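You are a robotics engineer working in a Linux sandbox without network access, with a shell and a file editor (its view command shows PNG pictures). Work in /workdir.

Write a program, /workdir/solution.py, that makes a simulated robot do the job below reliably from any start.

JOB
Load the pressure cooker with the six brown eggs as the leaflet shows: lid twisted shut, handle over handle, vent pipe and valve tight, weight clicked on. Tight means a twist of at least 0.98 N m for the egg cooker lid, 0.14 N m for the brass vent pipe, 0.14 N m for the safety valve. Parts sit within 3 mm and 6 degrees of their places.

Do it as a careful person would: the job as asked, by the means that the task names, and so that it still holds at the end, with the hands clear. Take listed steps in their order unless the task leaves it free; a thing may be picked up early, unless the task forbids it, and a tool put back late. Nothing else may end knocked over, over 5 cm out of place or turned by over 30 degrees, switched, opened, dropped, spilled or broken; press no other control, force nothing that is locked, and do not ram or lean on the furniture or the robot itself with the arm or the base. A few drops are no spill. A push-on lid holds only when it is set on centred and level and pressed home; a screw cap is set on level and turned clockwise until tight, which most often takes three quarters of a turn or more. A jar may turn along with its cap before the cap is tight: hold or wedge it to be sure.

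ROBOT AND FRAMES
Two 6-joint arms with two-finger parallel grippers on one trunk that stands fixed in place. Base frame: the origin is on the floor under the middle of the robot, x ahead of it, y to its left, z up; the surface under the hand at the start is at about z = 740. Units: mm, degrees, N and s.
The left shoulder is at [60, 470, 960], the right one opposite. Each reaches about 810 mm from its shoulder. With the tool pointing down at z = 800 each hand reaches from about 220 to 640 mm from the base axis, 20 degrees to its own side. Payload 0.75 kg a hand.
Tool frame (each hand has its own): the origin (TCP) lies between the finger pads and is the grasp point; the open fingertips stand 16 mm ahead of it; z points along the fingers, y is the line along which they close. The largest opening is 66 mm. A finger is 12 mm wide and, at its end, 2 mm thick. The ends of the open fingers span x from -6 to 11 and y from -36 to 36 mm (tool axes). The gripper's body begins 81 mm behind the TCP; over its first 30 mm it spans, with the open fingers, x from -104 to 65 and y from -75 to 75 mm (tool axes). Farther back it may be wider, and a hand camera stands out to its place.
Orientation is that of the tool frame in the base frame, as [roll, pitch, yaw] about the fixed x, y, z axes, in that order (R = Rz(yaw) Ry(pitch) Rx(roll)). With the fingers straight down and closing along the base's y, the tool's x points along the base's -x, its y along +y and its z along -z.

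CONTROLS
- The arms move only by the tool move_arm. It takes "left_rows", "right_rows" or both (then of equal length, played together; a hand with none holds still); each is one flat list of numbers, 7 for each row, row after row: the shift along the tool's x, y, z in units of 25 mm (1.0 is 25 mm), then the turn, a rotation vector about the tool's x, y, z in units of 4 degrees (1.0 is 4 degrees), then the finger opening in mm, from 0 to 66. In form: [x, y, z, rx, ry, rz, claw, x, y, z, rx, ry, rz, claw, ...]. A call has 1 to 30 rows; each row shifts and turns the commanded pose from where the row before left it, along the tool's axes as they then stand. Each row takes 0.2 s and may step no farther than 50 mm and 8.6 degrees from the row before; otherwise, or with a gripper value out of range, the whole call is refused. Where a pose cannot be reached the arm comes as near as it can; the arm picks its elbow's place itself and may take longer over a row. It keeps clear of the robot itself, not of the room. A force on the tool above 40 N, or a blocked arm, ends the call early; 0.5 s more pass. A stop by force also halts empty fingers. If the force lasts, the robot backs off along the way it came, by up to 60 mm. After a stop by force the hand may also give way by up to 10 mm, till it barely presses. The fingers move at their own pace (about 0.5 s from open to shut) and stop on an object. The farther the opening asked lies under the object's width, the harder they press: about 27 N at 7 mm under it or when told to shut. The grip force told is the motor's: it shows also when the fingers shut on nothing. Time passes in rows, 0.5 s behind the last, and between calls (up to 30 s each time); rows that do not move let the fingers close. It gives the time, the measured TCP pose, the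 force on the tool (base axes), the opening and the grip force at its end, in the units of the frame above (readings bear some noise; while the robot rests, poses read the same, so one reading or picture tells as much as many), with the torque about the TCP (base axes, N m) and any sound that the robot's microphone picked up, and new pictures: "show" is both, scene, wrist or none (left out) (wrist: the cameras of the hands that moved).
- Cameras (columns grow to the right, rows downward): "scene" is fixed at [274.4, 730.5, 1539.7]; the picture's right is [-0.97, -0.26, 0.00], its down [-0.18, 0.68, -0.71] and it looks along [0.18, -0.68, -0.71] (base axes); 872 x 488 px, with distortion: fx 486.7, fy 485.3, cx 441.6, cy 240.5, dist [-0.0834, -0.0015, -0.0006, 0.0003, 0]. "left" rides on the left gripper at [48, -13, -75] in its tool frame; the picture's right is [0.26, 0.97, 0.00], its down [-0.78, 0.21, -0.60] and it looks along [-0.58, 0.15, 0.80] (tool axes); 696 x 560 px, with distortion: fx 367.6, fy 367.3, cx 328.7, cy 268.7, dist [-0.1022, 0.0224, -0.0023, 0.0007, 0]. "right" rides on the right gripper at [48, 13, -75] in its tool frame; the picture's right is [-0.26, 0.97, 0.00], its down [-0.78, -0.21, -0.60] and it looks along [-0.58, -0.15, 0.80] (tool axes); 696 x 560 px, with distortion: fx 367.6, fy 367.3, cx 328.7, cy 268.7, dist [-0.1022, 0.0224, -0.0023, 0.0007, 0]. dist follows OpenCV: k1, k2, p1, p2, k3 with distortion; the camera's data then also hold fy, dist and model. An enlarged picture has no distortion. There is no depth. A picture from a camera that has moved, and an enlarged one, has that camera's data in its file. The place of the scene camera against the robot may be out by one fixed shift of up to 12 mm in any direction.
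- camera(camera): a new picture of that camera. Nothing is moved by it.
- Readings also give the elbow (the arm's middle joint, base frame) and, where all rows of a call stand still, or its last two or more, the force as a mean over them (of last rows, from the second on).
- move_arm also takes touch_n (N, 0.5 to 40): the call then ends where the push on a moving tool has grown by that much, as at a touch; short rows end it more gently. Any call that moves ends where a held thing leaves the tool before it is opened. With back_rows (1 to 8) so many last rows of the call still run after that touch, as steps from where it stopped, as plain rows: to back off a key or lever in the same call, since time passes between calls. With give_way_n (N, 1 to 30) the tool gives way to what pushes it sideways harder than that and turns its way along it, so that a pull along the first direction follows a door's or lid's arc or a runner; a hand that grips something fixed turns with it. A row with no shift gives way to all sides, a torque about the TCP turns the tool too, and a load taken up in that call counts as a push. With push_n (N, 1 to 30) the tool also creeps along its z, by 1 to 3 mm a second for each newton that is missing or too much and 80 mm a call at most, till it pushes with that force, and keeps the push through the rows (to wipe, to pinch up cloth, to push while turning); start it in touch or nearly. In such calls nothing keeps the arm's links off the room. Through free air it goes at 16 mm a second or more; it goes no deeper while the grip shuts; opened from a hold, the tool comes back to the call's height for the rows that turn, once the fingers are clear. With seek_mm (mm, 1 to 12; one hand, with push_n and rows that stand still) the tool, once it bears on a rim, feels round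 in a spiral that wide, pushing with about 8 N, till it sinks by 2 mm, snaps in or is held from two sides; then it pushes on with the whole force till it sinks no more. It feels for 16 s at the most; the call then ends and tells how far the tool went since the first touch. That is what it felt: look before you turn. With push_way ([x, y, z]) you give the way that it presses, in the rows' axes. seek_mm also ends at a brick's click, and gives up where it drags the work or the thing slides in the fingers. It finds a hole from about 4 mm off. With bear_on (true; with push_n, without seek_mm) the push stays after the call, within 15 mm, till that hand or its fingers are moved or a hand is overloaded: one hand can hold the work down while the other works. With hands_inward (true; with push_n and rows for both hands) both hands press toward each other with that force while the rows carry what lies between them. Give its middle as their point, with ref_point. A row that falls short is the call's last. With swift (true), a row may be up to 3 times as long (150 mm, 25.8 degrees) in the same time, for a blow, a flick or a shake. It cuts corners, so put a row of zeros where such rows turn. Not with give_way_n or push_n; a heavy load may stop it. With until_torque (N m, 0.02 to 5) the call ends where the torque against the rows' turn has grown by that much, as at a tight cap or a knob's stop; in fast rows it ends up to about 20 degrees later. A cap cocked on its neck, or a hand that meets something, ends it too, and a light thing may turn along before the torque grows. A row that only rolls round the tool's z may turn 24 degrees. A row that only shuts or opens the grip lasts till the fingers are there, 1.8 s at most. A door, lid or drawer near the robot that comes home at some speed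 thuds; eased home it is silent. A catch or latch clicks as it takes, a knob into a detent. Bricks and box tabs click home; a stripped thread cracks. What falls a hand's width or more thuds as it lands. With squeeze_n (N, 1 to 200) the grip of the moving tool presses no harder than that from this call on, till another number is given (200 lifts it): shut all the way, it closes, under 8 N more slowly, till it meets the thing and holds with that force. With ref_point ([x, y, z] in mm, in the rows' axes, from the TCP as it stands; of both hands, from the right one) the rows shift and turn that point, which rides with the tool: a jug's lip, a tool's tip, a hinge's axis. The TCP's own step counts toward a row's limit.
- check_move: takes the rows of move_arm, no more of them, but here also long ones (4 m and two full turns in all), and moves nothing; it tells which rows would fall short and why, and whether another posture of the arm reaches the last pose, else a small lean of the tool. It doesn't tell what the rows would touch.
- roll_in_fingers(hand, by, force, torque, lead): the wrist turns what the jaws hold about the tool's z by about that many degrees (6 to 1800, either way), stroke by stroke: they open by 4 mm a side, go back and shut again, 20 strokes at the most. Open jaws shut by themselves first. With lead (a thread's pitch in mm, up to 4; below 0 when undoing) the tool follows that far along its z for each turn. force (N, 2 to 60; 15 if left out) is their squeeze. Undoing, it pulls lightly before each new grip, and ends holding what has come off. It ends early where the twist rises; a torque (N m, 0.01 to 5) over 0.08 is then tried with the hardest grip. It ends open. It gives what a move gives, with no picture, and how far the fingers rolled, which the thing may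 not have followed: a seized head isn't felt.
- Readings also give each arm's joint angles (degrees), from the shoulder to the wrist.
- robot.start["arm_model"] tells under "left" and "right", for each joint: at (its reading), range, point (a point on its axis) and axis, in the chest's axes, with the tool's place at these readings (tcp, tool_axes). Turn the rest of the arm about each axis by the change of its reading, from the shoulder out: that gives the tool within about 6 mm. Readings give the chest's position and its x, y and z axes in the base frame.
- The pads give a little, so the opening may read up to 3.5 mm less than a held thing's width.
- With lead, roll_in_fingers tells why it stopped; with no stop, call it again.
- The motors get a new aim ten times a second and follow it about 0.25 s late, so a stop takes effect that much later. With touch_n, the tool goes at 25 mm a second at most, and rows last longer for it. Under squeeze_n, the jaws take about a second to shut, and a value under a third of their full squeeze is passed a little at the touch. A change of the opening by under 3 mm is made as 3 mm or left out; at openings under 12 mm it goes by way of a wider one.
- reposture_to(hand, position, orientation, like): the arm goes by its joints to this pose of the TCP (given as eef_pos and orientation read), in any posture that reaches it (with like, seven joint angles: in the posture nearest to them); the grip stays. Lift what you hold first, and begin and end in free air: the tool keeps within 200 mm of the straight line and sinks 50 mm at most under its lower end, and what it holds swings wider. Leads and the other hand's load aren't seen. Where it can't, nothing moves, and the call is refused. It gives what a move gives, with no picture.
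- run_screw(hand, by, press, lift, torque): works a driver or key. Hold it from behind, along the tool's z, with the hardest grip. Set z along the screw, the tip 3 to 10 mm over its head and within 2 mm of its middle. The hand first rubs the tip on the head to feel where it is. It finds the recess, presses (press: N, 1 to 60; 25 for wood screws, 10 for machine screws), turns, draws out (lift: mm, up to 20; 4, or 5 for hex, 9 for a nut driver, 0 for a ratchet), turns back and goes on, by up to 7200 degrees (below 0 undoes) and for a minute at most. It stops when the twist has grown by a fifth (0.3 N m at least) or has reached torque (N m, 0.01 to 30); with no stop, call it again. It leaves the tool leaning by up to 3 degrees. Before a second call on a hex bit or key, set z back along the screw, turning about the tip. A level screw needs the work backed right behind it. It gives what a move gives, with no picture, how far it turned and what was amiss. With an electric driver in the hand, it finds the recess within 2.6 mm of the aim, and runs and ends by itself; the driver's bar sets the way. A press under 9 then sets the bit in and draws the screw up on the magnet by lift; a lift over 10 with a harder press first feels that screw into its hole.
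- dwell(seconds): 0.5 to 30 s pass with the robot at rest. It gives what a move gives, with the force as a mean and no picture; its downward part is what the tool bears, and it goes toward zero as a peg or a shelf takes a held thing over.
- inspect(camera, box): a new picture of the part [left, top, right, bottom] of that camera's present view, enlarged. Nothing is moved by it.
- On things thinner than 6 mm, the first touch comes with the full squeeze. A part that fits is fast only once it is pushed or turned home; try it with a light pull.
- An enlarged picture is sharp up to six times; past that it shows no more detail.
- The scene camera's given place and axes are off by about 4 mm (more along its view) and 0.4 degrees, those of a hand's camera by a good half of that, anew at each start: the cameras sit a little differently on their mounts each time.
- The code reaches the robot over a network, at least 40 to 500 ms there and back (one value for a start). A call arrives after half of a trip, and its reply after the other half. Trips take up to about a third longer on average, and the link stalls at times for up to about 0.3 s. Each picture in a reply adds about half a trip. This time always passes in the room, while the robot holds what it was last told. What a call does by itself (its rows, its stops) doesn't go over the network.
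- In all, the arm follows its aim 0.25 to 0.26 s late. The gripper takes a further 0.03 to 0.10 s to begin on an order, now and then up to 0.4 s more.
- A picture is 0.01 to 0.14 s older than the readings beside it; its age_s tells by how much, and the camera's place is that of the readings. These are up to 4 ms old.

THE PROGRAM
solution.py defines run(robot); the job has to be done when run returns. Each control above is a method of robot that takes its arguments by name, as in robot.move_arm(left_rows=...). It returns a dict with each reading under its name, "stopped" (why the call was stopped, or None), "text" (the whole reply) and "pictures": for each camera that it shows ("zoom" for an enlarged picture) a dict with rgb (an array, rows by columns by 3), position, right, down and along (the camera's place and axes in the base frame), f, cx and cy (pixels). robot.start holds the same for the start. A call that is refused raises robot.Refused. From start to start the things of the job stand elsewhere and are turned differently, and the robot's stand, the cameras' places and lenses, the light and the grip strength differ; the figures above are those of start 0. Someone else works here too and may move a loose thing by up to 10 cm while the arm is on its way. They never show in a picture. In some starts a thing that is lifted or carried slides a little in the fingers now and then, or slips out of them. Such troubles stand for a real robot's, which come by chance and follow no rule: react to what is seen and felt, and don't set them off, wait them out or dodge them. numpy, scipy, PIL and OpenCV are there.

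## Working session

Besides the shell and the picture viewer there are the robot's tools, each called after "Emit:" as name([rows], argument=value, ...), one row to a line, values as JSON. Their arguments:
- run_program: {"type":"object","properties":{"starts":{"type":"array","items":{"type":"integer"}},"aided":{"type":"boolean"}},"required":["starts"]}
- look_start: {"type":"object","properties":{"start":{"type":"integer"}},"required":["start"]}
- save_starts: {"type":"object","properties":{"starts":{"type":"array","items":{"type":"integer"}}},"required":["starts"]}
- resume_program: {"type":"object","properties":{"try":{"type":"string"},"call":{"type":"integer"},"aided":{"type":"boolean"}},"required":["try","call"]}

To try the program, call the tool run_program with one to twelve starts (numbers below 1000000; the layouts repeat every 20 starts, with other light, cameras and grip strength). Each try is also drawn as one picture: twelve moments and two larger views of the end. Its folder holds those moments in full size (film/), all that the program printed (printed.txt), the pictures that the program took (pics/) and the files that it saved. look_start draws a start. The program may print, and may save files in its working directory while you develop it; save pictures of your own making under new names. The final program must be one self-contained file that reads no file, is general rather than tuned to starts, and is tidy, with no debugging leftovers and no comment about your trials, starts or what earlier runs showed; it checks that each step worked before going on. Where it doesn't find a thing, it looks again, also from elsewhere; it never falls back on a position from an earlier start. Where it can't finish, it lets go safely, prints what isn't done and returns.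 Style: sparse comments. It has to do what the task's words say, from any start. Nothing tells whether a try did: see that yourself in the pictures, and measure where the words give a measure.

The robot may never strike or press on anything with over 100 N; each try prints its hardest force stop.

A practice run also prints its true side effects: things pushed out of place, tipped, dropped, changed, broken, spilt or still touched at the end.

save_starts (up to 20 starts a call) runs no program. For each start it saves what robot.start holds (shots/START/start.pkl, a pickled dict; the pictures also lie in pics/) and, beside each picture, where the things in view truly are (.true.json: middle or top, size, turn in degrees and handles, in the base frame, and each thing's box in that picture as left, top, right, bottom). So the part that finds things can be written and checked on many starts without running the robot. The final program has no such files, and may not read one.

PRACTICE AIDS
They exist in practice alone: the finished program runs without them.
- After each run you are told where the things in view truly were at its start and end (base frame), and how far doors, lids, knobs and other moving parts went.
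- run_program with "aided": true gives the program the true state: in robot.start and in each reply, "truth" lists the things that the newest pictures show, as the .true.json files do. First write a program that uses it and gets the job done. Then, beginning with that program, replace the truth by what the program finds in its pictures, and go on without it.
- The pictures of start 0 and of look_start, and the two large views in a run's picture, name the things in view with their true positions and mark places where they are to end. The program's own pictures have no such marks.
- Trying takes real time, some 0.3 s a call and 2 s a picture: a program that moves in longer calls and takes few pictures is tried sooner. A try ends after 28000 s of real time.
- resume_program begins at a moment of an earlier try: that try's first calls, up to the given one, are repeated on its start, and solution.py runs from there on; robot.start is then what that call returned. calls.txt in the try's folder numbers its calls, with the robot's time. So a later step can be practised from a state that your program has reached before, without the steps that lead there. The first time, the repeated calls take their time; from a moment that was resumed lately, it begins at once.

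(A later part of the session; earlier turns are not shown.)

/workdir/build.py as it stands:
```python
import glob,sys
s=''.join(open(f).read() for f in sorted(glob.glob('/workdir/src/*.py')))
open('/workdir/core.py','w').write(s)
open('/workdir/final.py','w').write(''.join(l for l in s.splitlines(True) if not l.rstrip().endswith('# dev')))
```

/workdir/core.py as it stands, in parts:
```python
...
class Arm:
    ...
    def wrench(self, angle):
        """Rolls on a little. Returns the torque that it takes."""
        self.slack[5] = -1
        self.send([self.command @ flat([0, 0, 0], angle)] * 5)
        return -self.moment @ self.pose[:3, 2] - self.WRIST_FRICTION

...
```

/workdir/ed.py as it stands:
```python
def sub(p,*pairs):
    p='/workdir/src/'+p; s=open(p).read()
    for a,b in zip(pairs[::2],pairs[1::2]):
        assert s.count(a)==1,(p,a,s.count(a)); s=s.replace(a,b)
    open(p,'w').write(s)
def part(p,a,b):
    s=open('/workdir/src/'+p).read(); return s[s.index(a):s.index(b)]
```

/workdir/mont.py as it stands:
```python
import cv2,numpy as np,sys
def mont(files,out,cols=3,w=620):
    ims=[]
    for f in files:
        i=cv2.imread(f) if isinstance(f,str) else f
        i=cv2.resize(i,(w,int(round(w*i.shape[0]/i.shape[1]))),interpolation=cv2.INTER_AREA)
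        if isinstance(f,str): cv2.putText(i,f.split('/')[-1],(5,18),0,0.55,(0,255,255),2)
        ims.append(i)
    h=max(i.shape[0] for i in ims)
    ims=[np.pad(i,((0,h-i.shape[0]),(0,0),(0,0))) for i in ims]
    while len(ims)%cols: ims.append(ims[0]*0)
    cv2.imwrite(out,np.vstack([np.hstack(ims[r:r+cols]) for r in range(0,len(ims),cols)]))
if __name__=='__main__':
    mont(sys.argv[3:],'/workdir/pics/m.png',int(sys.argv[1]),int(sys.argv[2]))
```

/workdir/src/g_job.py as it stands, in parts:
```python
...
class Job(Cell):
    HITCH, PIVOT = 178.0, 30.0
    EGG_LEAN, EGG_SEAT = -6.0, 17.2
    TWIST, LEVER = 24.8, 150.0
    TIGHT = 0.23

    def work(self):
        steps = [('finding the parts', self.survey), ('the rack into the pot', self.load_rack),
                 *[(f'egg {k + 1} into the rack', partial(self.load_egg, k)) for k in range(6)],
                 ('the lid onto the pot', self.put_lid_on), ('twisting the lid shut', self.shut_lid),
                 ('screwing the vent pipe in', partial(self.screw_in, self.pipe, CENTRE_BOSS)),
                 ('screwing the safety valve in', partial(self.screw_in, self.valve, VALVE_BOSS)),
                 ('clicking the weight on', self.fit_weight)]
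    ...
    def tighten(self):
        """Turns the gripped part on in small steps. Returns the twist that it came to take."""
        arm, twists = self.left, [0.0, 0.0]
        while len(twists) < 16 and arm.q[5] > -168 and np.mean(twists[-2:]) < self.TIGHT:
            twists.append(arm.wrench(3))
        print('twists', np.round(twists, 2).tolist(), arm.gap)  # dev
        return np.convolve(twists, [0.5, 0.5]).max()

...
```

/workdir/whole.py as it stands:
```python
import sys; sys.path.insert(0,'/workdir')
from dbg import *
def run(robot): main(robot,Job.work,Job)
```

View /workdir/runs/041_start33/film.png

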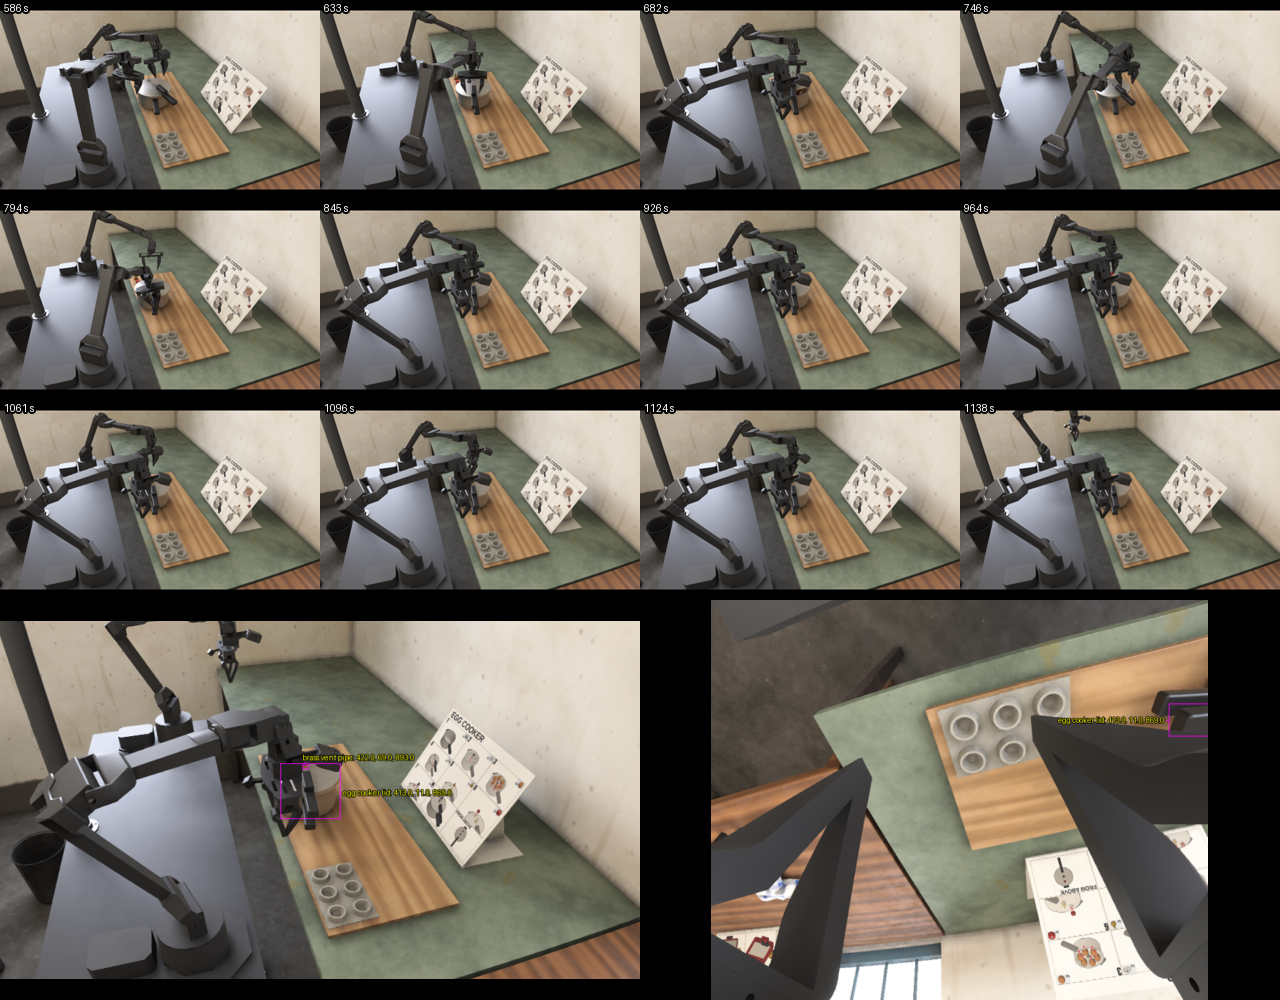

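```bash
cd /workdir && for r in 032_start27 034_start30 035_start29 036_start31 036_start32 041_start33; do echo $r; grep -E "NOTE (in .*(pipe|valve)|tight \[|tight: lid|over: lid est \[[0-9. ]* 84)" runs/$r/log.txt | sed -E 's/ *NOTE (\w+)[^:]*: ([a-z ]+) est.*true.* yaw ([0-9]+).*/\1 \2 \3;/' | tr '\n' ' '; echo; done
```

```text
032_start27
over lid 261; in vent pipe 0; tight vent pipe 0; tight lid 261; over lid 261; in safety valve 350; tight safety valve 348; tight lid 260; over lid 260; 
034_start30
over lid 260; in vent pipe 0; tight vent pipe 0; tight lid 259; over lid 259; in safety valve 350; tight safety valve 352; tight lid 261; over lid 261; 
035_start29
over lid 259; in vent pipe 0; tight vent pipe 0; tight lid 258; over lid 258; in safety valve 349; tight safety valve 348; tight lid 258; over lid 258; 
036_start31
over lid 261; in vent pipe 0; 
036_start32
over lid 260; in vent pipe 0; tight vent pipe 0; tight lid 260; over lid 260; in safety valve 348; tight safety valve 347; tight lid 258; over lid 258; 
041_start33
over lid 260; in vent pipe 340; tight vent pipe 347; tight lid 260; over lid 260; in safety valve 347; tight safety valve 347; tight lid 261; over lid 261; 
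```

```bash
cd /workdir && python3 - <<'E'
from ed import *
sub('g_job.py','TIGHT = 0.23','TIGHT = 0.21','while len(twists) < 16 and','while len(twists) < 22 and','arm.wrench(3)','arm.wrench(2)')
E
python3 build.py; cp whole.py solution.py; rm -rf src_ctx9; cp -r src src_ctx9; df -h /workdir | tail -1; du -sh runs
```

```text
/dev/vda        252G  5.1G   77G   7% /
3.6G	runs
```

Emit:
run_program(starts=[37,38,39,40,41,42,43,44,45,46,47,48], aided=true)

```text
start 37: the program ran to its end; ended at 809 s after 669 calls; force stops 0; side effects: none; picture: runs/042_start37/film.png
truly, at the start (base frame, mm): egg rack middle [570.0, -275.0, 797.0], turned -90.0 degrees; brown egg middle [433.0, -270.0, 785.0], turned -90.0 degrees; brown egg middle [433.0, -335.0, 785.0], turned -90.0 degrees; brown egg middle [433.0, -400.0, 785.0], turned -90.0 degrees; brown egg middle [371.0, -270.0, 785.0], turned -90.0 degrees; brown egg middle [371.0, -335.0, 785.0], turned -90.0 degrees; brown egg middle [371.0, -400.0, 785.0], turned -90.0 degrees; egg cooker lid middle [502.0, 237.0, 779.0], turned -55.0 degrees; brass vent pipe middle [380.0, 370.0, 777.0], turned -90.0 degrees; safety valve middle [380.0, 305.0, 768.0], turned -90.0 degrees; whistle weight middle [380.0, 240.0, 770.0], turned -90.0 degrees; egg cooker pot middle [508.0, -51.0, 802.0], turned -50.0 degrees; cooker parts board middle [500.0, -20.0, 754.0], turned -90.0 degrees
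truly, at the end (base frame, mm): egg cooker lid middle [424.0, 18.0, 869.0], turned -9.0 degrees; brass vent pipe middle [432.0, 76.0, 893.0], turned -9.0 degrees; safety valve middle [441.0, 133.0, 884.0], turned -8.0 degrees; whistle weight middle [432.0, 76.0, 910.0], turned -160.0 degrees
[521] twists [0.0, 0.0, 0.2, 0.23] 22.1
[599] twists [0.0, 0.0, 0.19, 0.26] 22.1
step 13 done at t=801/801 attempt 0
calls 669 looks 105 cpu 75 wall 1700

start 38: the program ran to its end; ended at 1296 s after 906 calls; force stops 0; side effects: none; picture: runs/042_start38/film.png
truly, at the start (base frame, mm): egg rack middle [570.0, -275.0, 797.0], turned -90.0 degrees; brown egg middle [433.0, -270.0, 785.0], turned -90.0 degrees; brown egg middle [433.0, -335.0, 785.0], turned -90.0 degrees; brown egg middle [433.0, -400.0, 785.0], turned -90.0 degrees; brown egg middle [371.0, -270.0, 785.0], turned -90.0 degrees; brown egg middle [371.0, -335.0, 785.0], turned -90.0 degrees; brown egg middle [371.0, -400.0, 785.0], turned -90.0 degrees; egg cooker lid middle [502.0, 237.0, 779.0], turned -55.0 degrees; brass vent pipe middle [380.0, 370.0, 777.0], turned -90.0 degrees; safety valve middle [380.0, 305.0, 768.0], turned -90.0 degrees; whistle weight middle [380.0, 240.0, 770.0], turned -90.0 degrees; egg cooker pot middle [508.0, -51.0, 802.0], turned -50.0 degrees; cooker parts board middle [500.0, -20.0, 754.0], turned -90.0 degrees
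truly, at the end (base frame, mm): egg cooker lid middle [440.0, 13.0, 869.0], turned -10.0 degrees; brass vent pipe middle [450.0, 71.0, 893.0], turned -17.0 degrees; whistle weight middle [444.0, 192.0, 770.0], turned -87.0 degrees
[89] Again: the rack is not centred in the pot
[145] Again: the rack is not centred in the pot
step 2 done at t=279/279 attempt 2
[633] twists [0.0, 0.0, 0.33, 0.32] 22.3
[706] twists [0.0, 0.0, 0.21, 0.25] 22.3
[730] Again: the left hand cannot reach [441.  68. 988.]
[774] Again: the left hand cannot reach [442.  69. 988.]
[819] Again: the left hand cannot reach [442.  69. 988.]
[863] Again: the left hand cannot reach [442.  69. 989.]
[895] Again: the hand does not get to the weight
[902] Stopped: the fallen weight cannot be taken. Not done: clicking the weight on
calls 906 looks 150 cpu 98 wall 2193

start 39: the program ran to its end; ended at 830 s after 673 calls; force stops 0; side effects: none; picture: runs/042_start39/film.png
truly, at the start (base frame, mm): egg rack middle [570.0, -275.0, 797.0], turned -90.0 degrees; brown egg middle [433.0, -270.0, 785.0], turned -90.0 degrees; brown egg middle [433.0, -335.0, 785.0], turned -90.0 degrees; brown egg middle [433.0, -400.0, 785.0], turned -90.0 degrees; brown egg middle [371.0, -270.0, 785.0], turned -90.0 degrees; brown egg middle [371.0, -335.0, 785.0], turned -90.0 degrees; brown egg middle [371.0, -400.0, 785.0], turned -90.0 degrees; egg cooker lid middle [502.0, 236.0, 779.0], turned -55.0 degrees; brass vent pipe middle [380.0, 370.0, 777.0], turned -90.0 degrees; safety valve middle [380.0, 305.0, 768.0], turned -90.0 degrees; whistle weight middle [380.0, 240.0, 770.0], turned -90.0 degrees; egg cooker pot middle [508.0, -51.0, 802.0], turned -50.0 degrees; cooker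 parts board middle [500.0, -20.0, 754.0], turned -90.0 degrees
truly, at the end (base frame, mm): egg cooker lid middle [422.0, 25.0, 869.0], turned -8.0 degrees; brass vent pipe middle [430.0, 83.0, 893.0], turned -10.0 degrees; safety valve middle [438.0, 140.0, 884.0], turned -6.0 degrees; whistle weight middle [430.0, 83.0, 910.0], turned -68.0 degrees
[524] twists [0.0, 0.0, 0.19, 0.25] 22.0
[604] twists [0.0, 0.0, 0.2, 0.24] 22.2
step 13 done at t=822/822 attempt 0
calls 673 looks 106 cpu 73 wall 1694

start 40: the program ran to its end; ended at 907 s after 676 calls; force stops 0; side effects: none; picture: runs/042_start40/film.png
truly, at the start (base frame, mm): egg rack middle [570.0, -275.0, 797.0], turned -90.0 degrees; brown egg middle [433.0, -270.0, 785.0], turned -90.0 degrees; brown egg middle [433.0, -335.0, 785.0], turned -90.0 degrees; brown egg middle [433.0, -400.0, 785.0], turned -90.0 degrees; brown egg middle [371.0, -270.0, 785.0], turned -90.0 degrees; brown egg middle [371.0, -335.0, 785.0], turned -90.0 degrees; brown egg middle [371.0, -400.0, 785.0], turned -90.0 degrees; egg cooker lid middle [502.0, 236.0, 779.0], turned -55.0 degrees; brass vent pipe middle [380.0, 370.0, 777.0], turned -90.0 degrees; safety valve middle [380.0, 305.0, 768.0], turned -90.0 degrees; whistle weight middle [380.0, 240.0, 770.0], turned -90.0 degrees; egg cooker pot middle [508.0, -51.0, 802.0], turned -50.0 degrees; cooker parts board middle [500.0, -20.0, 754.0], turned -90.0 degrees
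truly, at the end (base frame, mm): egg cooker lid middle [421.0, 24.0, 869.0], turned -9.0 degrees; brass vent pipe middle [430.0, 82.0, 893.0], turned -10.0 degrees; safety valve middle [440.0, 139.0, 884.0], turned -6.0 degrees; whistle weight middle [430.0, 82.0, 910.0], turned -80.0 degrees
[523] twists [0.0, 0.0, 0.18, 0.19, 0.26] 22.1
[604] twists [0.0, 0.0, 0.27, 0.28] 22.3
step 13 done at t=898/898 attempt 0
calls 676 looks 105 cpu 71 wall 1782

start 41: the program ran to its end; ended at 847 s after 666 calls; force stops 0; side effects: none; picture: runs/042_start41/film.png
truly, at the start (base frame, mm): egg rack middle [570.0, -275.0, 797.0], turned -90.0 degrees; brown egg middle [433.0, -270.0, 785.0], turned -90.0 degrees; brown egg middle [433.0, -335.0, 785.0], turned -90.0 degrees; brown egg middle [433.0, -400.0, 785.0], turned -90.0 degrees; brown egg middle [371.0, -270.0, 785.0], turned -90.0 degrees; brown egg middle [371.0, -335.0, 785.0], turned -90.0 degrees; brown egg middle [371.0, -400.0, 785.0], turned -90.0 degrees; egg cooker lid middle [502.0, 236.0, 779.0], turned -55.0 degrees; brass vent pipe middle [380.0, 370.0, 777.0], turned -90.0 degrees; safety valve middle [380.0, 305.0, 768.0], turned -90.0 degrees; whistle weight middle [380.0, 240.0, 770.0], turned -90.0 degrees; egg cooker pot middle [508.0, -51.0, 802.0], turned -50.0 degrees; cooker parts board middle [500.0, -20.0, 754.0], turned -90.0 degrees
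truly, at the end (base frame, mm): egg cooker lid middle [430.0, 19.0, 869.0], turned -9.0 degrees; brass vent pipe middle [439.0, 77.0, 893.0], turned -7.0 degrees; safety valve middle [448.0, 134.0, 884.0], turned -5.0 degrees; whistle weight middle [439.0, 77.0, 910.0], turned -153.0 degrees
[524] twists [0.0, 0.0, 0.17, 0.14, 0.23, 0.22] 22.0
[600] twists [0.0, 0.0, 0.19, 0.25] 22.3
step 13 done at t=839/839 attempt 0
calls 666 looks 105 cpu 72 wall 1693

start 42: the program ran to its end; ended at 879 s after 670 calls; force stops 0; side effects: none; picture: runs/042_start42/film.png
truly, at the start (base frame, mm): egg rack middle [570.0, -275.0, 797.0], turned -90.0 degrees; brown egg middle [433.0, -270.0, 785.0], turned -90.0 degrees; brown egg middle [433.0, -335.0, 785.0], turned -90.0 degrees; brown egg middle [433.0, -400.0, 785.0], turned -90.0 degrees; brown egg middle [371.0, -270.0, 785.0], turned -90.0 degrees; brown egg middle [371.0, -335.0, 785.0], turned -90.0 degrees; brown egg middle [371.0, -400.0, 785.0], turned -90.0 degrees; egg cooker lid middle [502.0, 236.0, 779.0], turned -55.0 degrees; brass vent pipe middle [380.0, 370.0, 777.0], turned -90.0 degrees; safety valve middle [380.0, 305.0, 768.0], turned -90.0 degrees; whistle weight middle [380.0, 240.0, 770.0], turned -90.0 degrees; egg cooker pot middle [508.0, -51.0, 802.0], turned -50.0 degrees; cooker parts board middle [500.0, -20.0, 754.0], turned -90.0 degrees
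truly, at the end (base frame, mm): egg cooker lid middle [421.0, 26.0, 869.0], turned -9.0 degrees; brass vent pipe middle [430.0, 84.0, 893.0], turned -7.0 degrees; safety valve middle [439.0, 142.0, 884.0], turned -6.0 degrees; whistle weight middle [430.0, 84.0, 910.0], turned -66.0 degrees
[528] twists [0.0, 0.0, -0.07, 0.13, 0.16, 0.2, 0.2, 0.2, 0.24] 22.3
[602] twists [0.0, 0.0, 0.24, 0.28] 22.3
step 13 done at t=870/870 attempt 0
calls 670 looks 105 cpu 74 wall 1738

start 43: the program ran to its end; ended at 819 s after 675 calls; force stops 0; side effects: none; picture: runs/042_start43/film.png
truly, at the start (base frame, mm): egg rack middle [570.0, -275.0, 797.0], turned -90.0 degrees; brown egg middle [433.0, -270.0, 785.0], turned -90.0 degrees; brown egg middle [433.0, -335.0, 785.0], turned -90.0 degrees; brown egg middle [433.0, -400.0, 785.0], turned -90.0 degrees; brown egg middle [371.0, -270.0, 785.0], turned -90.0 degrees; brown egg middle [371.0, -335.0, 785.0], turned -90.0 degrees; brown egg middle [371.0, -400.0, 785.0], turned -90.0 degrees; egg cooker lid middle [502.0, 236.0, 779.0], turned -55.0 degrees; brass vent pipe middle [380.0, 370.0, 777.0], turned -90.0 degrees; safety valve middle [380.0, 305.0, 768.0], turned -90.0 degrees; whistle weight middle [380.0, 240.0, 770.0], turned -90.0 degrees; egg cooker pot middle [508.0, -51.0, 802.0], turned -50.0 degrees; cooker parts board middle [500.0, -20.0, 754.0], turned -90.0 degrees
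truly, at the end (base frame, mm): egg cooker lid middle [423.0, 23.0, 869.0], turned -8.0 degrees; brass vent pipe middle [431.0, 81.0, 893.0], turned -5.0 degrees; safety valve middle [440.0, 139.0, 884.0], turned -5.0 degrees; whistle weight middle [431.0, 81.0, 910.0], turned -69.0 degrees
[529] twists [0.0, 0.0, 0.23, 0.23] 22.3
[605] twists [0.0, 0.0, 0.22, 0.29] 22.3
step 13 done at t=812/812 attempt 0
calls 675 looks 105 cpu 77 wall 1674

start 44: the program ran to its end; ended at 985 s after 665 calls; force stops 0; side effects: none; picture: runs/042_start44/film.png
truly, at the start (base frame, mm): egg rack middle [570.0, -275.0, 797.0], turned -90.0 degrees; brown egg middle [433.0, -270.0, 785.0], turned -90.0 degrees; brown egg middle [433.0, -335.0, 785.0], turned -90.0 degrees; brown egg middle [433.0, -400.0, 785.0], turned -90.0 degrees; brown egg middle [371.0, -270.0, 785.0], turned -90.0 degrees; brown egg middle [371.0, -335.0, 785.0], turned -90.0 degrees; brown egg middle [371.0, -400.0, 785.0], turned -90.0 degrees; egg cooker lid middle [502.0, 237.0, 779.0], turned -55.0 degrees; brass vent pipe middle [380.0, 370.0, 777.0], turned -90.0 degrees; safety valve middle [380.0, 305.0, 768.0], turned -90.0 degrees; whistle weight middle [380.0, 240.0, 770.0], turned -90.0 degrees; egg cooker pot middle [508.0, -51.0, 802.0], turned -50.0 degrees; cooker parts board middle [500.0, -20.0, 754.0], turned -90.0 degrees
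truly, at the end (base frame, mm): egg cooker lid middle [415.0, 25.0, 869.0], turned -7.0 degrees; brass vent pipe middle [423.0, 83.0, 893.0], turned -9.0 degrees; safety valve middle [430.0, 140.0, 884.0], turned -2.0 degrees; whistle weight middle [423.0, 83.0, 910.0], turned -68.0 degrees
[521] twists [0.0, 0.0, 0.18, 0.21, 0.29] 22.2
[595] twists [0.0, 0.0, 0.2, 0.24] 22.2
step 13 done at t=975/975 attempt 0
calls 665 looks 105 cpu 71 wall 1973

start 45: the program ran to its end; ended at 880 s after 663 calls; force stops 0; side effects: none; picture: runs/042_start45/film.png
truly, at the start (base frame, mm): egg rack middle [570.0, -275.0, 797.0], turned -90.0 degrees; brown egg middle [433.0, -270.0, 785.0], turned -90.0 degrees; brown egg middle [433.0, -335.0, 785.0], turned -90.0 degrees; brown egg middle [433.0, -400.0, 785.0], turned -90.0 degrees; brown egg middle [371.0, -270.0, 785.0], turned -90.0 degrees; brown egg middle [371.0, -335.0, 785.0], turned -90.0 degrees; brown egg middle [371.0, -400.0, 785.0], turned -90.0 degrees; egg cooker lid middle [502.0, 236.0, 779.0], turned -55.0 degrees; brass vent pipe middle [380.0, 370.0, 777.0], turned -90.0 degrees; safety valve middle [380.0, 305.0, 768.0], turned -90.0 degrees; whistle weight middle [380.0, 240.0, 770.0], turned -90.0 degrees; egg cooker pot middle [508.0, -51.0, 802.0], turned -50.0 degrees; cooker parts board middle [500.0, -20.0, 754.0], turned -90.0 degrees
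truly, at the end (base frame, mm): egg cooker lid middle [431.0, 26.0, 869.0], turned -11.0 degrees; brass vent pipe middle [442.0, 83.0, 893.0], turned -10.0 degrees; safety valve middle [453.0, 140.0, 884.0], turned -6.0 degrees; whistle weight middle [442.0, 83.0, 910.0], turned -72.0 degrees
[520] twists [0.0, 0.0, 0.22, 0.29] 22.1
[594] twists [0.0, 0.0, 0.01, 0.28, 0.24] 22.3
step 13 done at t=871/871 attempt 0
calls 663 looks 105 cpu 71 wall 1781

start 46: the program ran to its end; ended at 843 s after 665 calls; force stops 0; side effects: none; picture: runs/042_start46/film.png
truly, at the start (base frame, mm): egg rack middle [570.0, -275.0, 797.0], turned -90.0 degrees; brown egg middle [433.0, -270.0, 785.0], turned -90.0 degrees; brown egg middle [433.0, -335.0, 785.0], turned -90.0 degrees; brown egg middle [433.0, -400.0, 785.0], turned -90.0 degrees; brown egg middle [371.0, -270.0, 785.0], turned -90.0 degrees; brown egg middle [371.0, -335.0, 785.0], turned -90.0 degrees; brown egg middle [371.0, -400.0, 785.0], turned -90.0 degrees; egg cooker lid middle [502.0, 237.0, 779.0], turned -55.0 degrees; brass vent pipe middle [380.0, 370.0, 777.0], turned -90.0 degrees; safety valve middle [380.0, 305.0, 768.0], turned -90.0 degrees; whistle weight middle [380.0, 240.0, 770.0], turned -90.0 degrees; egg cooker pot middle [508.0, -51.0, 802.0], turned -50.0 degrees; cooker parts board middle [500.0, -20.0, 754.0], turned -90.0 degrees
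truly, at the end (base frame, mm): egg cooker lid middle [425.0, 26.0, 869.0], turned -9.0 degrees; brass vent pipe middle [434.0, 84.0, 893.0], turned -15.0 degrees; safety valve middle [443.0, 142.0, 884.0], turned -3.0 degrees; whistle weight middle [434.0, 84.0, 910.0], turned -67.0 degrees
[523] twists [0.0, 0.0, 0.32, 0.26] 22.1
[597] twists [0.0, 0.0, 0.17, 0.2, 0.23] 22.4
step 13 done at t=834/834 attempt 0
calls 665 looks 105 cpu 70 wall 1709

start 47: the program ran to its end; ended at 893 s after 671 calls; force stops 0; side effects: none; picture: runs/042_start47/film.png
truly, at the start (base frame, mm): egg rack middle [570.0, -275.0, 797.0], turned -90.0 degrees; brown egg middle [433.0, -270.0, 785.0], turned -90.0 degrees; brown egg middle [433.0, -335.0, 785.0], turned -90.0 degrees; brown egg middle [433.0, -400.0, 785.0], turned -90.0 degrees; brown egg middle [371.0, -270.0, 785.0], turned -90.0 degrees; brown egg middle [371.0, -335.0, 785.0], turned -90.0 degrees; brown egg middle [371.0, -400.0, 785.0], turned -90.0 degrees; egg cooker lid middle [502.0, 237.0, 779.0], turned -55.0 degrees; brass vent pipe middle [380.0, 370.0, 777.0], turned -90.0 degrees; safety valve middle [380.0, 305.0, 768.0], turned -90.0 degrees; whistle weight middle [380.0, 240.0, 770.0], turned -90.0 degrees; egg cooker pot middle [508.0, -51.0, 802.0], turned -50.0 degrees; cooker parts board middle [500.0, -20.0, 754.0], turned -90.0 degrees
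truly, at the end (base frame, mm): egg cooker lid middle [422.0, 20.0, 869.0], turned -9.0 degrees; brass vent pipe middle [431.0, 78.0, 893.0], turned -8.0 degrees; safety valve middle [440.0, 135.0, 884.0], turned -3.0 degrees; whistle weight middle [431.0, 78.0, 910.0], turned -71.0 degrees
[520] twists [0.0, 0.0, 0.18, 0.24] 22.2
[599] twists [0.0, 0.0, 0.21, 0.24] 22.2
step 13 done at t=885/885 attempt 0
calls 671 looks 105 cpu 72 wall 1814

start 48: the program ran to its end; ended at 791 s after 668 calls; force stops 0; side effects: none; picture: runs/042_start48/film.png
truly, at the start (base frame, mm): egg rack middle [570.0, -275.0, 797.0], turned -90.0 degrees; brown egg middle [433.0, -270.0, 785.0], turned -90.0 degrees; brown egg middle [433.0, -335.0, 785.0], turned -90.0 degrees; brown egg middle [433.0, -400.0, 785.0], turned -90.0 degrees; brown egg middle [371.0, -270.0, 785.0], turned -90.0 degrees; brown egg middle [371.0, -335.0, 785.0], turned -90.0 degrees; brown egg middle [371.0, -400.0, 785.0], turned -90.0 degrees; egg cooker lid middle [502.0, 236.0, 779.0], turned -55.0 degrees; brass vent pipe middle [380.0, 370.0, 777.0], turned -90.0 degrees; safety valve middle [380.0, 305.0, 768.0], turned -90.0 degrees; whistle weight middle [380.0, 240.0, 770.0], turned -90.0 degrees; egg cooker pot middle [508.0, -51.0, 802.0], turned -50.0 degrees; cooker parts board middle [500.0, -20.0, 754.0], turned -90.0 degrees
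truly, at the end (base frame, mm): egg cooker lid middle [426.0, 24.0, 869.0], turned -11.0 degrees; brass vent pipe middle [437.0, 82.0, 893.0], turned -12.0 degrees; safety valve middle [448.0, 139.0, 884.0], turned -8.0 degrees; whistle weight middle [437.0, 82.0, 910.0], turned -77.0 degrees
[523] twists [0.0, 0.0, 0.18, 0.26] 22.1
[598] twists [0.0, 0.0, 0.19, 0.3] 22.2
step 13 done at t=783/783 attempt 0
calls 668 looks 105 cpu 73 wall 1683
```

```bash
cd /workdir; r=runs/042_start38/log.txt; grep -E "NOTE (left|set down: rack|slid|released|tight|turned)|Again" $r | grep -v "egg est" | cut -c1-190 | head -40; awk '/checkpoint 12/,0' $r | grep -v "^     " | cut -c1-150 | sed -n '8,30p'
```

```text
   NOTE slid: pot est [ 441.5 -111.   752. ] yaw 225.7 tilt 0.2 [-0.2 -0.1] | true [ 450.3 -107.7  752. ] yaw 225 tilt 0 z [752.0, 852.0] 
   NOTE set down: rack est [ 445.1 -109.4  755.6] yaw 15.4 tilt 0.2 [-0.1 -0.2] | true [ 452. -107.  756.] yaw 255 tilt 0 z [756.0, 846.0] 
   NOTE left [-2.3  0.5  3.9] 0.1: rack est [ 444.3 -109.6  755.8] yaw 15.4 tilt 0.0 [ 0. -0.] | true [ 452. -107.  756.] yaw 255 tilt 0 z [756.0, 846.0] 
   NOTE left: pot est [ 442.3 -110.8  751.8] yaw 225.3 tilt 0.2 [-0.2  0. ] | true [ 450.3 -107.7  752. ] yaw 225 tilt 0 z [752.0, 852.0] 
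Again: the rack is not centred in the pot
   NOTE set down: rack est [ 445.2 -109.3  755.7] yaw 15.2 tilt 0.2 [-0.1 -0.1] | true [ 453. -107.  756.] yaw 255 tilt 0 z [756.0, 846.0] 
   NOTE left [-2.3  0.7  3.9] -0.0: rack est [ 444.7 -109.7  755.7] yaw 15.1 tilt 0.0 [-0.  0.] | true [ 453. -107.  756.] yaw 255 tilt 0 z [756.0, 846.0] 
   NOTE left: pot est [ 442.6 -110.9  751.8] yaw 225.2 tilt 0.2 [-0.1  0.1] | true [ 450.3 -107.7  752. ] yaw 225 tilt 0 z [752.0, 852.0] 
Again: the rack is not centred in the pot
   NOTE set down: rack est [ 443.2 -111.3  755.7] yaw 14.9 tilt 0.1 [-0.1 -0. ] | true [ 451. -108.  756.] yaw 255 tilt 0 z [756.0, 846.0] 
   NOTE left [-0.4  0.7  3.9] -0.3: rack est [ 443.5 -111.2  755.7] yaw 14.8 tilt 0.0 [-0. -0.] | true [ 451. -108.  756.] yaw 255 tilt 0 z [756.0, 846.0] 
   NOTE left: pot est [ 442.7 -110.9  751.8] yaw 225.1 tilt 0.1 [-0.1  0.1] | true [ 450.3 -107.7  752. ] yaw 225 tilt 0 z [752.0, 852.0] 
   NOTE slid: pot est [445.7  66.7 752. ] yaw 259.6 tilt 0.1 [-0.1 -0. ] | true [453.4  69.8 752. ] yaw 260 tilt 0 z [752.0, 852.0] 
   NOTE released [-0.3  0.8 91. ] 24.5: lid est [445.1  67.8 842.9] yaw 284.1 tilt 0.1 [-0.1  0. ] | true [453.8  70.8 842. ] yaw 284 tilt 0 z [842.0, 897.0] 
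   NOTE released: pot est [444.3  68.1 751.9] yaw 259.6 tilt 0.3 [-0.1 -0.3] | true [453.4  70.8 752. ] yaw 260 tilt 0 z [752.0, 852.0] 
   NOTE turned: lid est [439.3  66.2 841.8] yaw 263.6 tilt 0.1 [ 0.1 -0.1] | true [448.1  69.2 842. ] yaw 264 tilt 0 z [842.0, 896.0] 
   NOTE turned: pot est [439.5  66.4 752.1] yaw 258.0 tilt 0.2 [-0.  -0.2] | true [448.1  68.4 752. ] yaw 258 tilt 0 z [752.0, 852.0] 
   NOTE tight 0.28000000000000114: lid est [439.3  66.3 841.9] yaw 263.6 tilt 0.1 [ 0.1 -0. ] | true [449.2  69.6 842. ] yaw 260 tilt 0 z [842.0, 896.0] 
   NOTE tight: pot est [439.7  66.6 752.2] yaw 258.1 tilt 0.2 [ 0.  -0.2] | true [449.3  69.6 752. ] yaw 259 tilt 0 z [752.0, 852.0] 
   NOTE tight [-0.1  0.   0.8]: vent pipe est [440.5  67.  880.6] yaw 351.0 tilt 0.0 [-0. -0.] | true [450.  69. 880.] yaw 343 tilt 0 z [872.0, 914.0] 
   NOTE tight: lid est [440.6  67.  842. ] yaw 259.4 tilt 0.0 [-0.  0.] | true [450.2  69.4 842. ] yaw 259 tilt 0 z [842.0, 896.0] 
   NOTE tight [-0.1 -0.3  0.5]: safety valve est [450.1 125.7 880.1] yaw 27.9 tilt 0.0 [ 0. -0.] | true [460. 128. 880.] yaw 358 tilt 0 z [872.0, 896.0] 
   NOTE tight: lid est [440.2  68.5 841.9] yaw 260.0 tilt 0.0 [-0. -0.] | true [450.2  70.6 842. ] yaw 260 tilt 0 z [842.0, 896.0] 
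Again: the left hand cannot reach [441.  68. 988.]
Again: the left hand cannot reach [442.  69. 988.]
Again: the left hand cannot reach [442.  69. 988.]
Again: the left hand cannot reach [442.  69. 989.]
Again: the hand does not get to the weight
   [719] l n3 at [372.1 239.8 805.7] lag [-0.   0.1  0.8  0.2  0.3  0.1] F [ 0.5 -0.9  2. ] M [0.04, 0.05, 0.08] gap 43.0 supp -1.0
   [720] l n2 at [370.3 239.7 798.5] lag [ 1.8  0.2  0.6  0.1 -0.4 -0.2] F [-4.1  4.4  2.1] M [0.09, 0.06, 0.07] gap 43.0 supp -0.7
   [721] l n2 at [371.8 239.8 791.9] lag [ 0.3  0.1 -0.3 -0.  -0.1  0. ] F [-1.4  1.1  2.9] M [0.03, 0.11, -0.03] gap 43.0 supp 0.0
   [722] l n2 at [372.3 239.8 784.9] lag [-0.2  0.1 -0.8  0.1  0.1  0. ] F [1.6 0.6 2.7] M [0.03, 0.09, -0.07] gap 43.0 supp -0.1
   [723] l n3 at [371.9 240.2 776.8] lag [ 0.1 -0.3 -0.1  0.1  0.   0. ] F [1.2 0.3 3.4] M [0.02, 0.1, -0.04] gap 43.0 supp 0.6
   [724] l fingers 0 {'squeeze_n': 200} gap 26.6 force 25.8 at [370.6 241.1 775.8]
   [725] l fingers 0 {} gap 26.6 force 26.1 at [370.6 241.1 775.8]
   NOTE gripped: weight est [371.3 238.6 752.2] yaw 4.3 tilt 0.1 [-0.1 -0. ] | true [378. 241. 752.] yaw 0 tilt 0 z [752.0, 788.0] 
   [727] l n5 at [372.1 239.8 816. ] lag [-1.5  1.3 -0.2  0.  -0.   0. ] F [ 1.  -0.2 -5.6] M [-0.02, -0.12, -0.01] gap 26.6
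  look 121 [728] left at [372.1 239.8 816. ]
   NOTE lifted: weight est [371.6 238.7 791.7] yaw 4.5 tilt 0.2 [-0.2 -0.1] | true [380. 240. 792.] yaw 0 tilt 0 z [792.0, 828.0] 
   [730] l n12 at [371.6 240.8 959.4] lag [ 0.6 -0.9 -0.5 -0.2  0.1 -0.2] F [ 1.9 -1.2 -5.5] M [-0.04, -0.05, 0.01] gap 26.6
Again: the left hand cannot reach [441.  68. 988.]
   [732] r fingers 66 {} gap 66.0 force 0.1 at [ 256.2 -401.2 1065.8]
   [733] l n9 at [371.1 239.5 830.8] lag [ 1.   0.2  0.7  0.1 -0.5 -0. ] F [ 1.5 -0.7  1.8] M [0.11, 0.06, 0.04] gap 26.6
  look 122 [734] left at [371.1 239.5 830.8]
   [735] l n5 at [372.1 239.5 804.5] lag [-0.   0.1  0.1  0.1 -0.1  0.2] F [0.5 0.5 1.6] M [0.04, 0.07, -0.06] gap 26.6
  look 123 [736] left at [372.1 239.5 804.5]
   NOTE over home: weight est [370.6 238.4 779.6] yaw 0.1 tilt 0.1 [0.1 0. ] | true [380. 240. 780.] yaw 0 tilt 0 z [780.0, 816.0] 
   [738] l n2 at [371.5 239.6 796.1] lag [ 0.6 -0.1  0.8 -0.  -0.2  0.1] F [0.7 0.8 2.4] M [0.03, 0.1, -0.03] gap 26.6 supp 0.4
   [739] l n2 at [371.4 239.7 789.5] lag [ 0.7 -0.1  0.2  0.  -0.1  0. ] F [ 0.4 -0.2  1.7] M [0.04, 0.09, -0.08] gap 26.6 supp -0.3
   [740] l n1 at [372.4 239.9 786.4] lag [-0.3 -0.3  0.3 -0.   0.2  0. ] F [0.5 0.5 1.4] M [0.06, 0.05, -0.03] gap 26.6 supp -0.6
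   [741] l n1 at [371.1 240.2 783.2] lag [ 1.  -0.5  0.9 -0.3 -0.   0. ] F [-2.8  1.6  1.9] M [0.01, 0.07, -0.04] gap 26.6 supp -0.1
```

```bash
cd /workdir && r=runs/042_start38/log.txt; awk '/\[864\]|\[865\]/,0' $r | sed -E 's/ M \[[^]]*\]//' | cut -c1-230 | head -90; for s in 37 39 40 41 42 43 44 45 46 47 48; do grep -E "NOTE slid" runs/042_start$s/log.txt | sed -E 's/.*est (\[[^]]*\]) yaw ([0-9.]+).*true (\[[^]]*\]).*/\1 \2 /' | tr '\n' ' '; echo; done
```

```text
   [865] r fingers 66 {} gap 66.0 force 0.1 at [ 257.7 -401.6 1070.4]
   [866] l n8 at [371.9 237.  833.6] lag [ 0.4 -1.  -0.1  0.1 -0.5 -0.2] F [0.7 0.4 1.2] gap 27.1
  look 143 [867] left at [371.9 237.  833.6]
     weight 0.85/0/86 [ 1.2 -0.1 25.9]
   [868] l n5 at [372.2 234.8 806.4] lag [ 0.1  1.3  0.1  0.  -0.2 -0.2] F [0.5 0.5 1.8] gap 27.1
  look 144 [869] left at [372.2 234.8 806.4]
     weight 0.82/0/85 [ 1.2 -0.1 26. ]; stand 0.71/0/28 [371.4 302.6 764.6]
   NOTE over home: weight est [372.8 233.7 780.2] yaw 0.1 tilt 0.3 [0.2 0.1] | true [381. 234. 780.] yaw 0 tilt 0 z [780.0, 817.0] 
   [871] l n2 at [371.7 236.4 798.4] lag [ 0.7 -0.3  0.5  0.   0.2 -0. ] F [ 0.8 -0.4  1.8] gap 27.1 supp -0.0
   [872] l n2 at [370.9 236.8 790.8] lag [ 1.5 -0.6  0.8 -0.3  0.   0.4] F [-3.7  2.6  1.1] gap 27.1 supp -0.7
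   [873] l n1 at [372.5 235.2 789.6] lag [-0.1  0.9  0.9 -0.2  0.1  0.4] F [-5.   3.7  0.9] gap 27.1
   [874] l n1 at [371.8 236.1 786.6] lag [ 0.6  0.1  0.2  0.1 -0.  -0. ] F [ 0.2 -1.5  1.7] gap 27.1 supp -0.1
   [875] l n1 at [371.5 238.1 782.6] lag [ 0.9 -1.9  1.4 -0.2 -0.4 -0.1] F [-3.4  2.1  1.1] gap 27.1 supp -0.7
   [876] l n1 at [373.7 236.4 781.8] lag [-1.3 -0.2 -0.8  0.2  0.2 -0.1] F [-3.   2.3  1.4] gap 27.1 supp -0.4
   [877] l n1 at [373.2 236.8 779. ] lag [-0.9 -0.6 -0.7 -0.1  0.2  0.2] F [-4.1  3.7  1.5] gap 27.1 supp -0.3
   [878] l n1 at [372.8 236.5 777.1] lag [-0.5 -0.3 -1.7 -0.2  0.1  0.2] F [-5.8  5.2  5.6] gap 27.1 supp 3.8
   NOTE home [ 0.5  0.4 -1.4]: weight est [373.4 235.4 751.1] yaw 359.6 tilt 0.2 [-0.1 -0.2] | true [381. 236. 752.] yaw 0 tilt 0 z [752.0, 788.0] 
   [881] l fingers 43.1 {} gap 43.2 force 0.1 at [373.  236.2 777.4]
   [882] l n8 at [373.3 235.7 838.2] lag [-0.4  0.5 -0.8  0.2  0.4  0.1] F [ 0.3 -0.2 -4. ] gap 43.2
   [883] l n9 at [373.8 235.9 980.1] lag [-0.5 -0.2 -0.  -0.1  0.1  0. ] F [ 0.4 -0.6 -3.6] gap 66.0
   [884] l n19 at [ 258.8  401.3 1063. ] lag [ 1.1 -1.5 -3.   0.6  0.1 -0.8] F [ 4.5 -3.4  2.1] gap 66.0
   [885] l n7 at [ 334.7  264.1 1007.6] lag [-1.3  1.2  2.5 -0.6  0.2  0.3] F [-4.   3.4 -1.4] gap 66.0
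  look 145 [886] left at [ 334.7  264.1 1007.6]
   [887] inspect {'camera': 'left', 'box': [149, 14, 462, 265]} | None | 2.09 times; it has an f, cx and cy of its own
     lid 0.88/0/86 [441.   68.8 841.8] 259.8; safety valve 0.78/1/70 [451.2 125.9 879.6] 28.0; stand 0.79/0/90 [371.5 368.2 763.5]; stand 0.85/4/90 [371.4 302.7 764.6]; vent pipe 0.85/0/68 [441.1  68.9 880. ]
  look 146 [887] zoom {'camera': 'left', 'box': [149, 14, 462, 265]}
     S:weight 0.84/0/83 [373.6 233.9 750.4] axis [-0.01, 0.0, 1.0] merits [0.85, 0.73, 0.72, 0.64, 0.64]
   NOTE found: weight est [373.6 233.9 750.4] yaw 357.9 tilt 0.4 [-0.4  0.2] | true [381. 236. 752.] yaw 0 tilt 0 z [752.0, 788.0] 
   [889] l n7 at [ 256.7  400.3 1061.8] lag [ 3.2 -0.2 -1.8  0.3 -0.   0. ] F [ 4.5 -1.8  1.5] gap 66.0
   [890] l n18 at [374.3 233.7 948.6] lag [-1.2  1.8  3.2 -0.4  0.2  0.3] F [-5.   4.3 -0.9] gap 66.0
   [891] l n3 at [371.8 236.4 859.7] lag [ 1.4 -1.   0.3 -0.1 -0.2  0.3] F [ 0.1 -0.5  2.6] gap 66.0
  look 147 [892] left at [371.8 236.4 859.7]
   [893] inspect {'camera': 'left', 'box': [0, 0, 661, 532]} | None | 0.93 times; it has an f, cx and cy of its own
     NO weight 0.01/2/73 [374.3 233.8 748.9]; stand 0.85/1/90 [371.5 368.2 763.5]; stand 0.78/5/90 [371.4 302.7 764.6]
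  look 148 [893] zoom {'camera': 'left', 'box': [0, 0, 661, 532]}
   [894] inspect {'camera': 'left', 'box': [33, 0, 695, 532]} | None | 0.93 times; it has an f, cx and cy of its own
     S:NO weight 0.01/0/82 [405.6 225.6 761.9] t79.7 axis [-0.15, 0.97, 0.18] merits [0.02, 0.01, 0.01, 0.01, 0.01]
  look 149 [894] zoom {'camera': 'left', 'box': [33, 0, 695, 532]}
   [895] inspect {'camera': 'left', 'box': [0, 0, 527, 424]} | None | 1.19 times; it has an f, cx and cy of its own
     S:NO weight 0.53/0/72 [274.7 141.7 763.8] t60.9 axis [0.87, -0.01, -0.49] merits [0.45, 0.36, 0.35, 0.33, 0.31]
  look 150 [895] zoom {'camera': 'left', 'box': [0, 0, 527, 424]}
     S:weight 0.64/0/64 [374.3 292.1 775.9] t28.5 axis [-0.13, 0.46, -0.88] merits [0.65, 0.57, 0.53, 0.53, 0.49]
Again: the hand does not get to the weight
   [897] r fingers 66 {} gap 66.0 force 0.2 at [ 259.  -401.4 1072.4]
   [899] l fingers 66 {} gap 66.0 force 0.0 at [371.1 236.4 857.9]
   [900] l n8 at [371.8 236.  916.7] lag [-0.6  0.4  1.3 -0.2 -0.2  0.1] F [ 0.5 -0.5 -3.4] gap 66.0
   [901] l n4 at [372.2 235.6 979.8] lag [-0.4  0.5  0.3  0.  -0.   0.1] F [ 0.3  0.1 -4. ] gap 66.0
   [902] l n18 at [ 257.7  402.  1062.7] lag [ 2.3 -1.9 -2.4  0.5  0.6 -0.6] F [ 3.5 -2.8  2.2] gap 66.0
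Stopped: the fallen weight cannot be taken. Not done: clicking the weight on
   [904] r fingers 66 {} gap 66.0 force 0.0 at [ 259.1 -401.8 1073.2]
   [906] l fingers 66 {} gap 66.0 force 0.1 at [ 257.3  402.1 1062.3]
calls 906 looks 150 cpu 98 wall 2193
[ 439.8 -113.4  752.1] 225.8  [428.7  73.4 752. ] 260.0  
[ 441.3 -113.4  752. ] 223.3  [433.9  80.2 752. ] 260.2  
[ 441.4 -111.2  752. ] 218.6  [437.7  76.5 752. ] 258.9  
[ 437.1 -109.8  752. ] 226.2  [443.  81. 752.] 259.0  
[ 448.2 -116.9  751.9] 226.5  [437.1  82.3 751.9] 260.1  
[ 440.3 -114.   752. ] 224.2  [434.4  79.  752. ] 259.7  
[ 445.3 -118.1  752. ] 224.7  [431.9  73.  751.9] 260.1  
[ 440.6 -111.5  752. ] 224.1  [446.1  81.6 752. ] 258.7  
[ 445.1 -116.3  752. ] 227.0  [440.2  79.7 752. ] 259.6  
[ 440.9 -113.4  752. ] 224.1  [433.6  81.5 751.9] 260.3  
[ 440.3 -116.2  752. ] 226.2  [445.5  78.4 752. ] 258.2  
```

```bash
cd /workdir && python3 mont.py 2 800 runs/042_start38/look147.jpg runs/042_start38/look150.jpg; grep -h "merits" runs/03*/log.txt runs/04*/log.txt | grep -oE "S:(NO )?[a-z ]+ [0-9.]+/[0-9]+/[0-9]+ \[[^]]*\]( [0-9.]+)?( t[0-9.]+)? axis \[[^]]*\] merits \[[0-9.]+" | sed -E 's/axis \[[^]]*\] //' | cut -c3- | head -40
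```

```text
vent pipe 0.66/0/58 [431.8 397.3 763.6] t89.9 merits [0.64
vent pipe 0.77/0/56 [383.3 367.7 764. ] merits [0.82
safety valve 0.75/0/62 [414.9 301.3 765.4] 29.4 t89.3 merits [0.74
vent pipe 0.76/0/74 [332.4 362.5 769.1] t37.3 merits [0.77
vent pipe 0.78/0/81 [504.6 298.9 766.4] t88.1 merits [0.83
NO vent pipe 0.44/0/65 [621.2 346.5 759.5] t32.6 merits [0.42
NO vent pipe 0.29/0/71 [548.7 365.3 760.4] t46.4 merits [0.29
NO vent pipe 0.27/0/68 [460.6 353.8 758.9] t74.9 merits [0.29
NO vent pipe 0.38/0/79 [464.1 201.  838.1] t25.4 merits [0.38
NO vent pipe 0.23/0/24 [384.1 308.1 753. ] t14.3 merits [0.09
NO vent pipe 0.32/0/78 [451.4 191.  836.4] t45.1 merits [0.23
NO vent pipe 0.31/0/26 [377.5 307.1 752.3] merits [0.29
NO vent pipe 0.28/0/66 [495.2 191.7 848.7] t13.9 merits [0.27
NO vent pipe 0.32/0/41 [448.6 175.  844.4] t74.2 merits [0.12
NO vent pipe 0.40/0/46 [377.4 361.8 763. ] t43.4 merits [0.42
NO vent pipe 0.26/0/33 [381.2 361.6 758.1] t46.4 merits [0.18
vent pipe 0.77/0/76 [350.7 368.1 767.4] t62.9 merits [0.71
vent pipe 0.86/0/78 [599.  265.9 763.5] t89.9 merits [0.86
vent pipe 0.84/0/73 [374.2 372.6 766.9] t0.7 merits [0.85
vent pipe 0.82/0/68 [462.6  58.8 879. ] merits [0.84
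vent pipe 0.84/0/68 [453.6  50.9 880.4] merits [0.79
egg 0.94/0/90 [ 496.9 -102.4  786.9] t11.9 merits [0.93
vent pipe 0.78/0/68 [464.1  50.8 875.9] merits [0.8
weight 0.84/0/81 [372.1 236.2 750.7] merits [0.85
weight 0.83/0/82 [373.8 235.4 749.9] merits [0.85
weight 0.86/0/82 [373.4 234.4 750.6] merits [0.88
weight 0.84/0/83 [373.6 233.9 750.4] merits [0.85
NO weight 0.01/0/82 [405.6 225.6 761.9] t79.7 merits [0.02
NO weight 0.53/0/72 [274.7 141.7 763.8] t60.9 merits [0.45
weight 0.64/0/64 [374.3 292.1 775.9] t28.5 merits [0.65
vent pipe 0.83/0/69 [376.2 370.4 765.9] t0.9 merits [0.85
```

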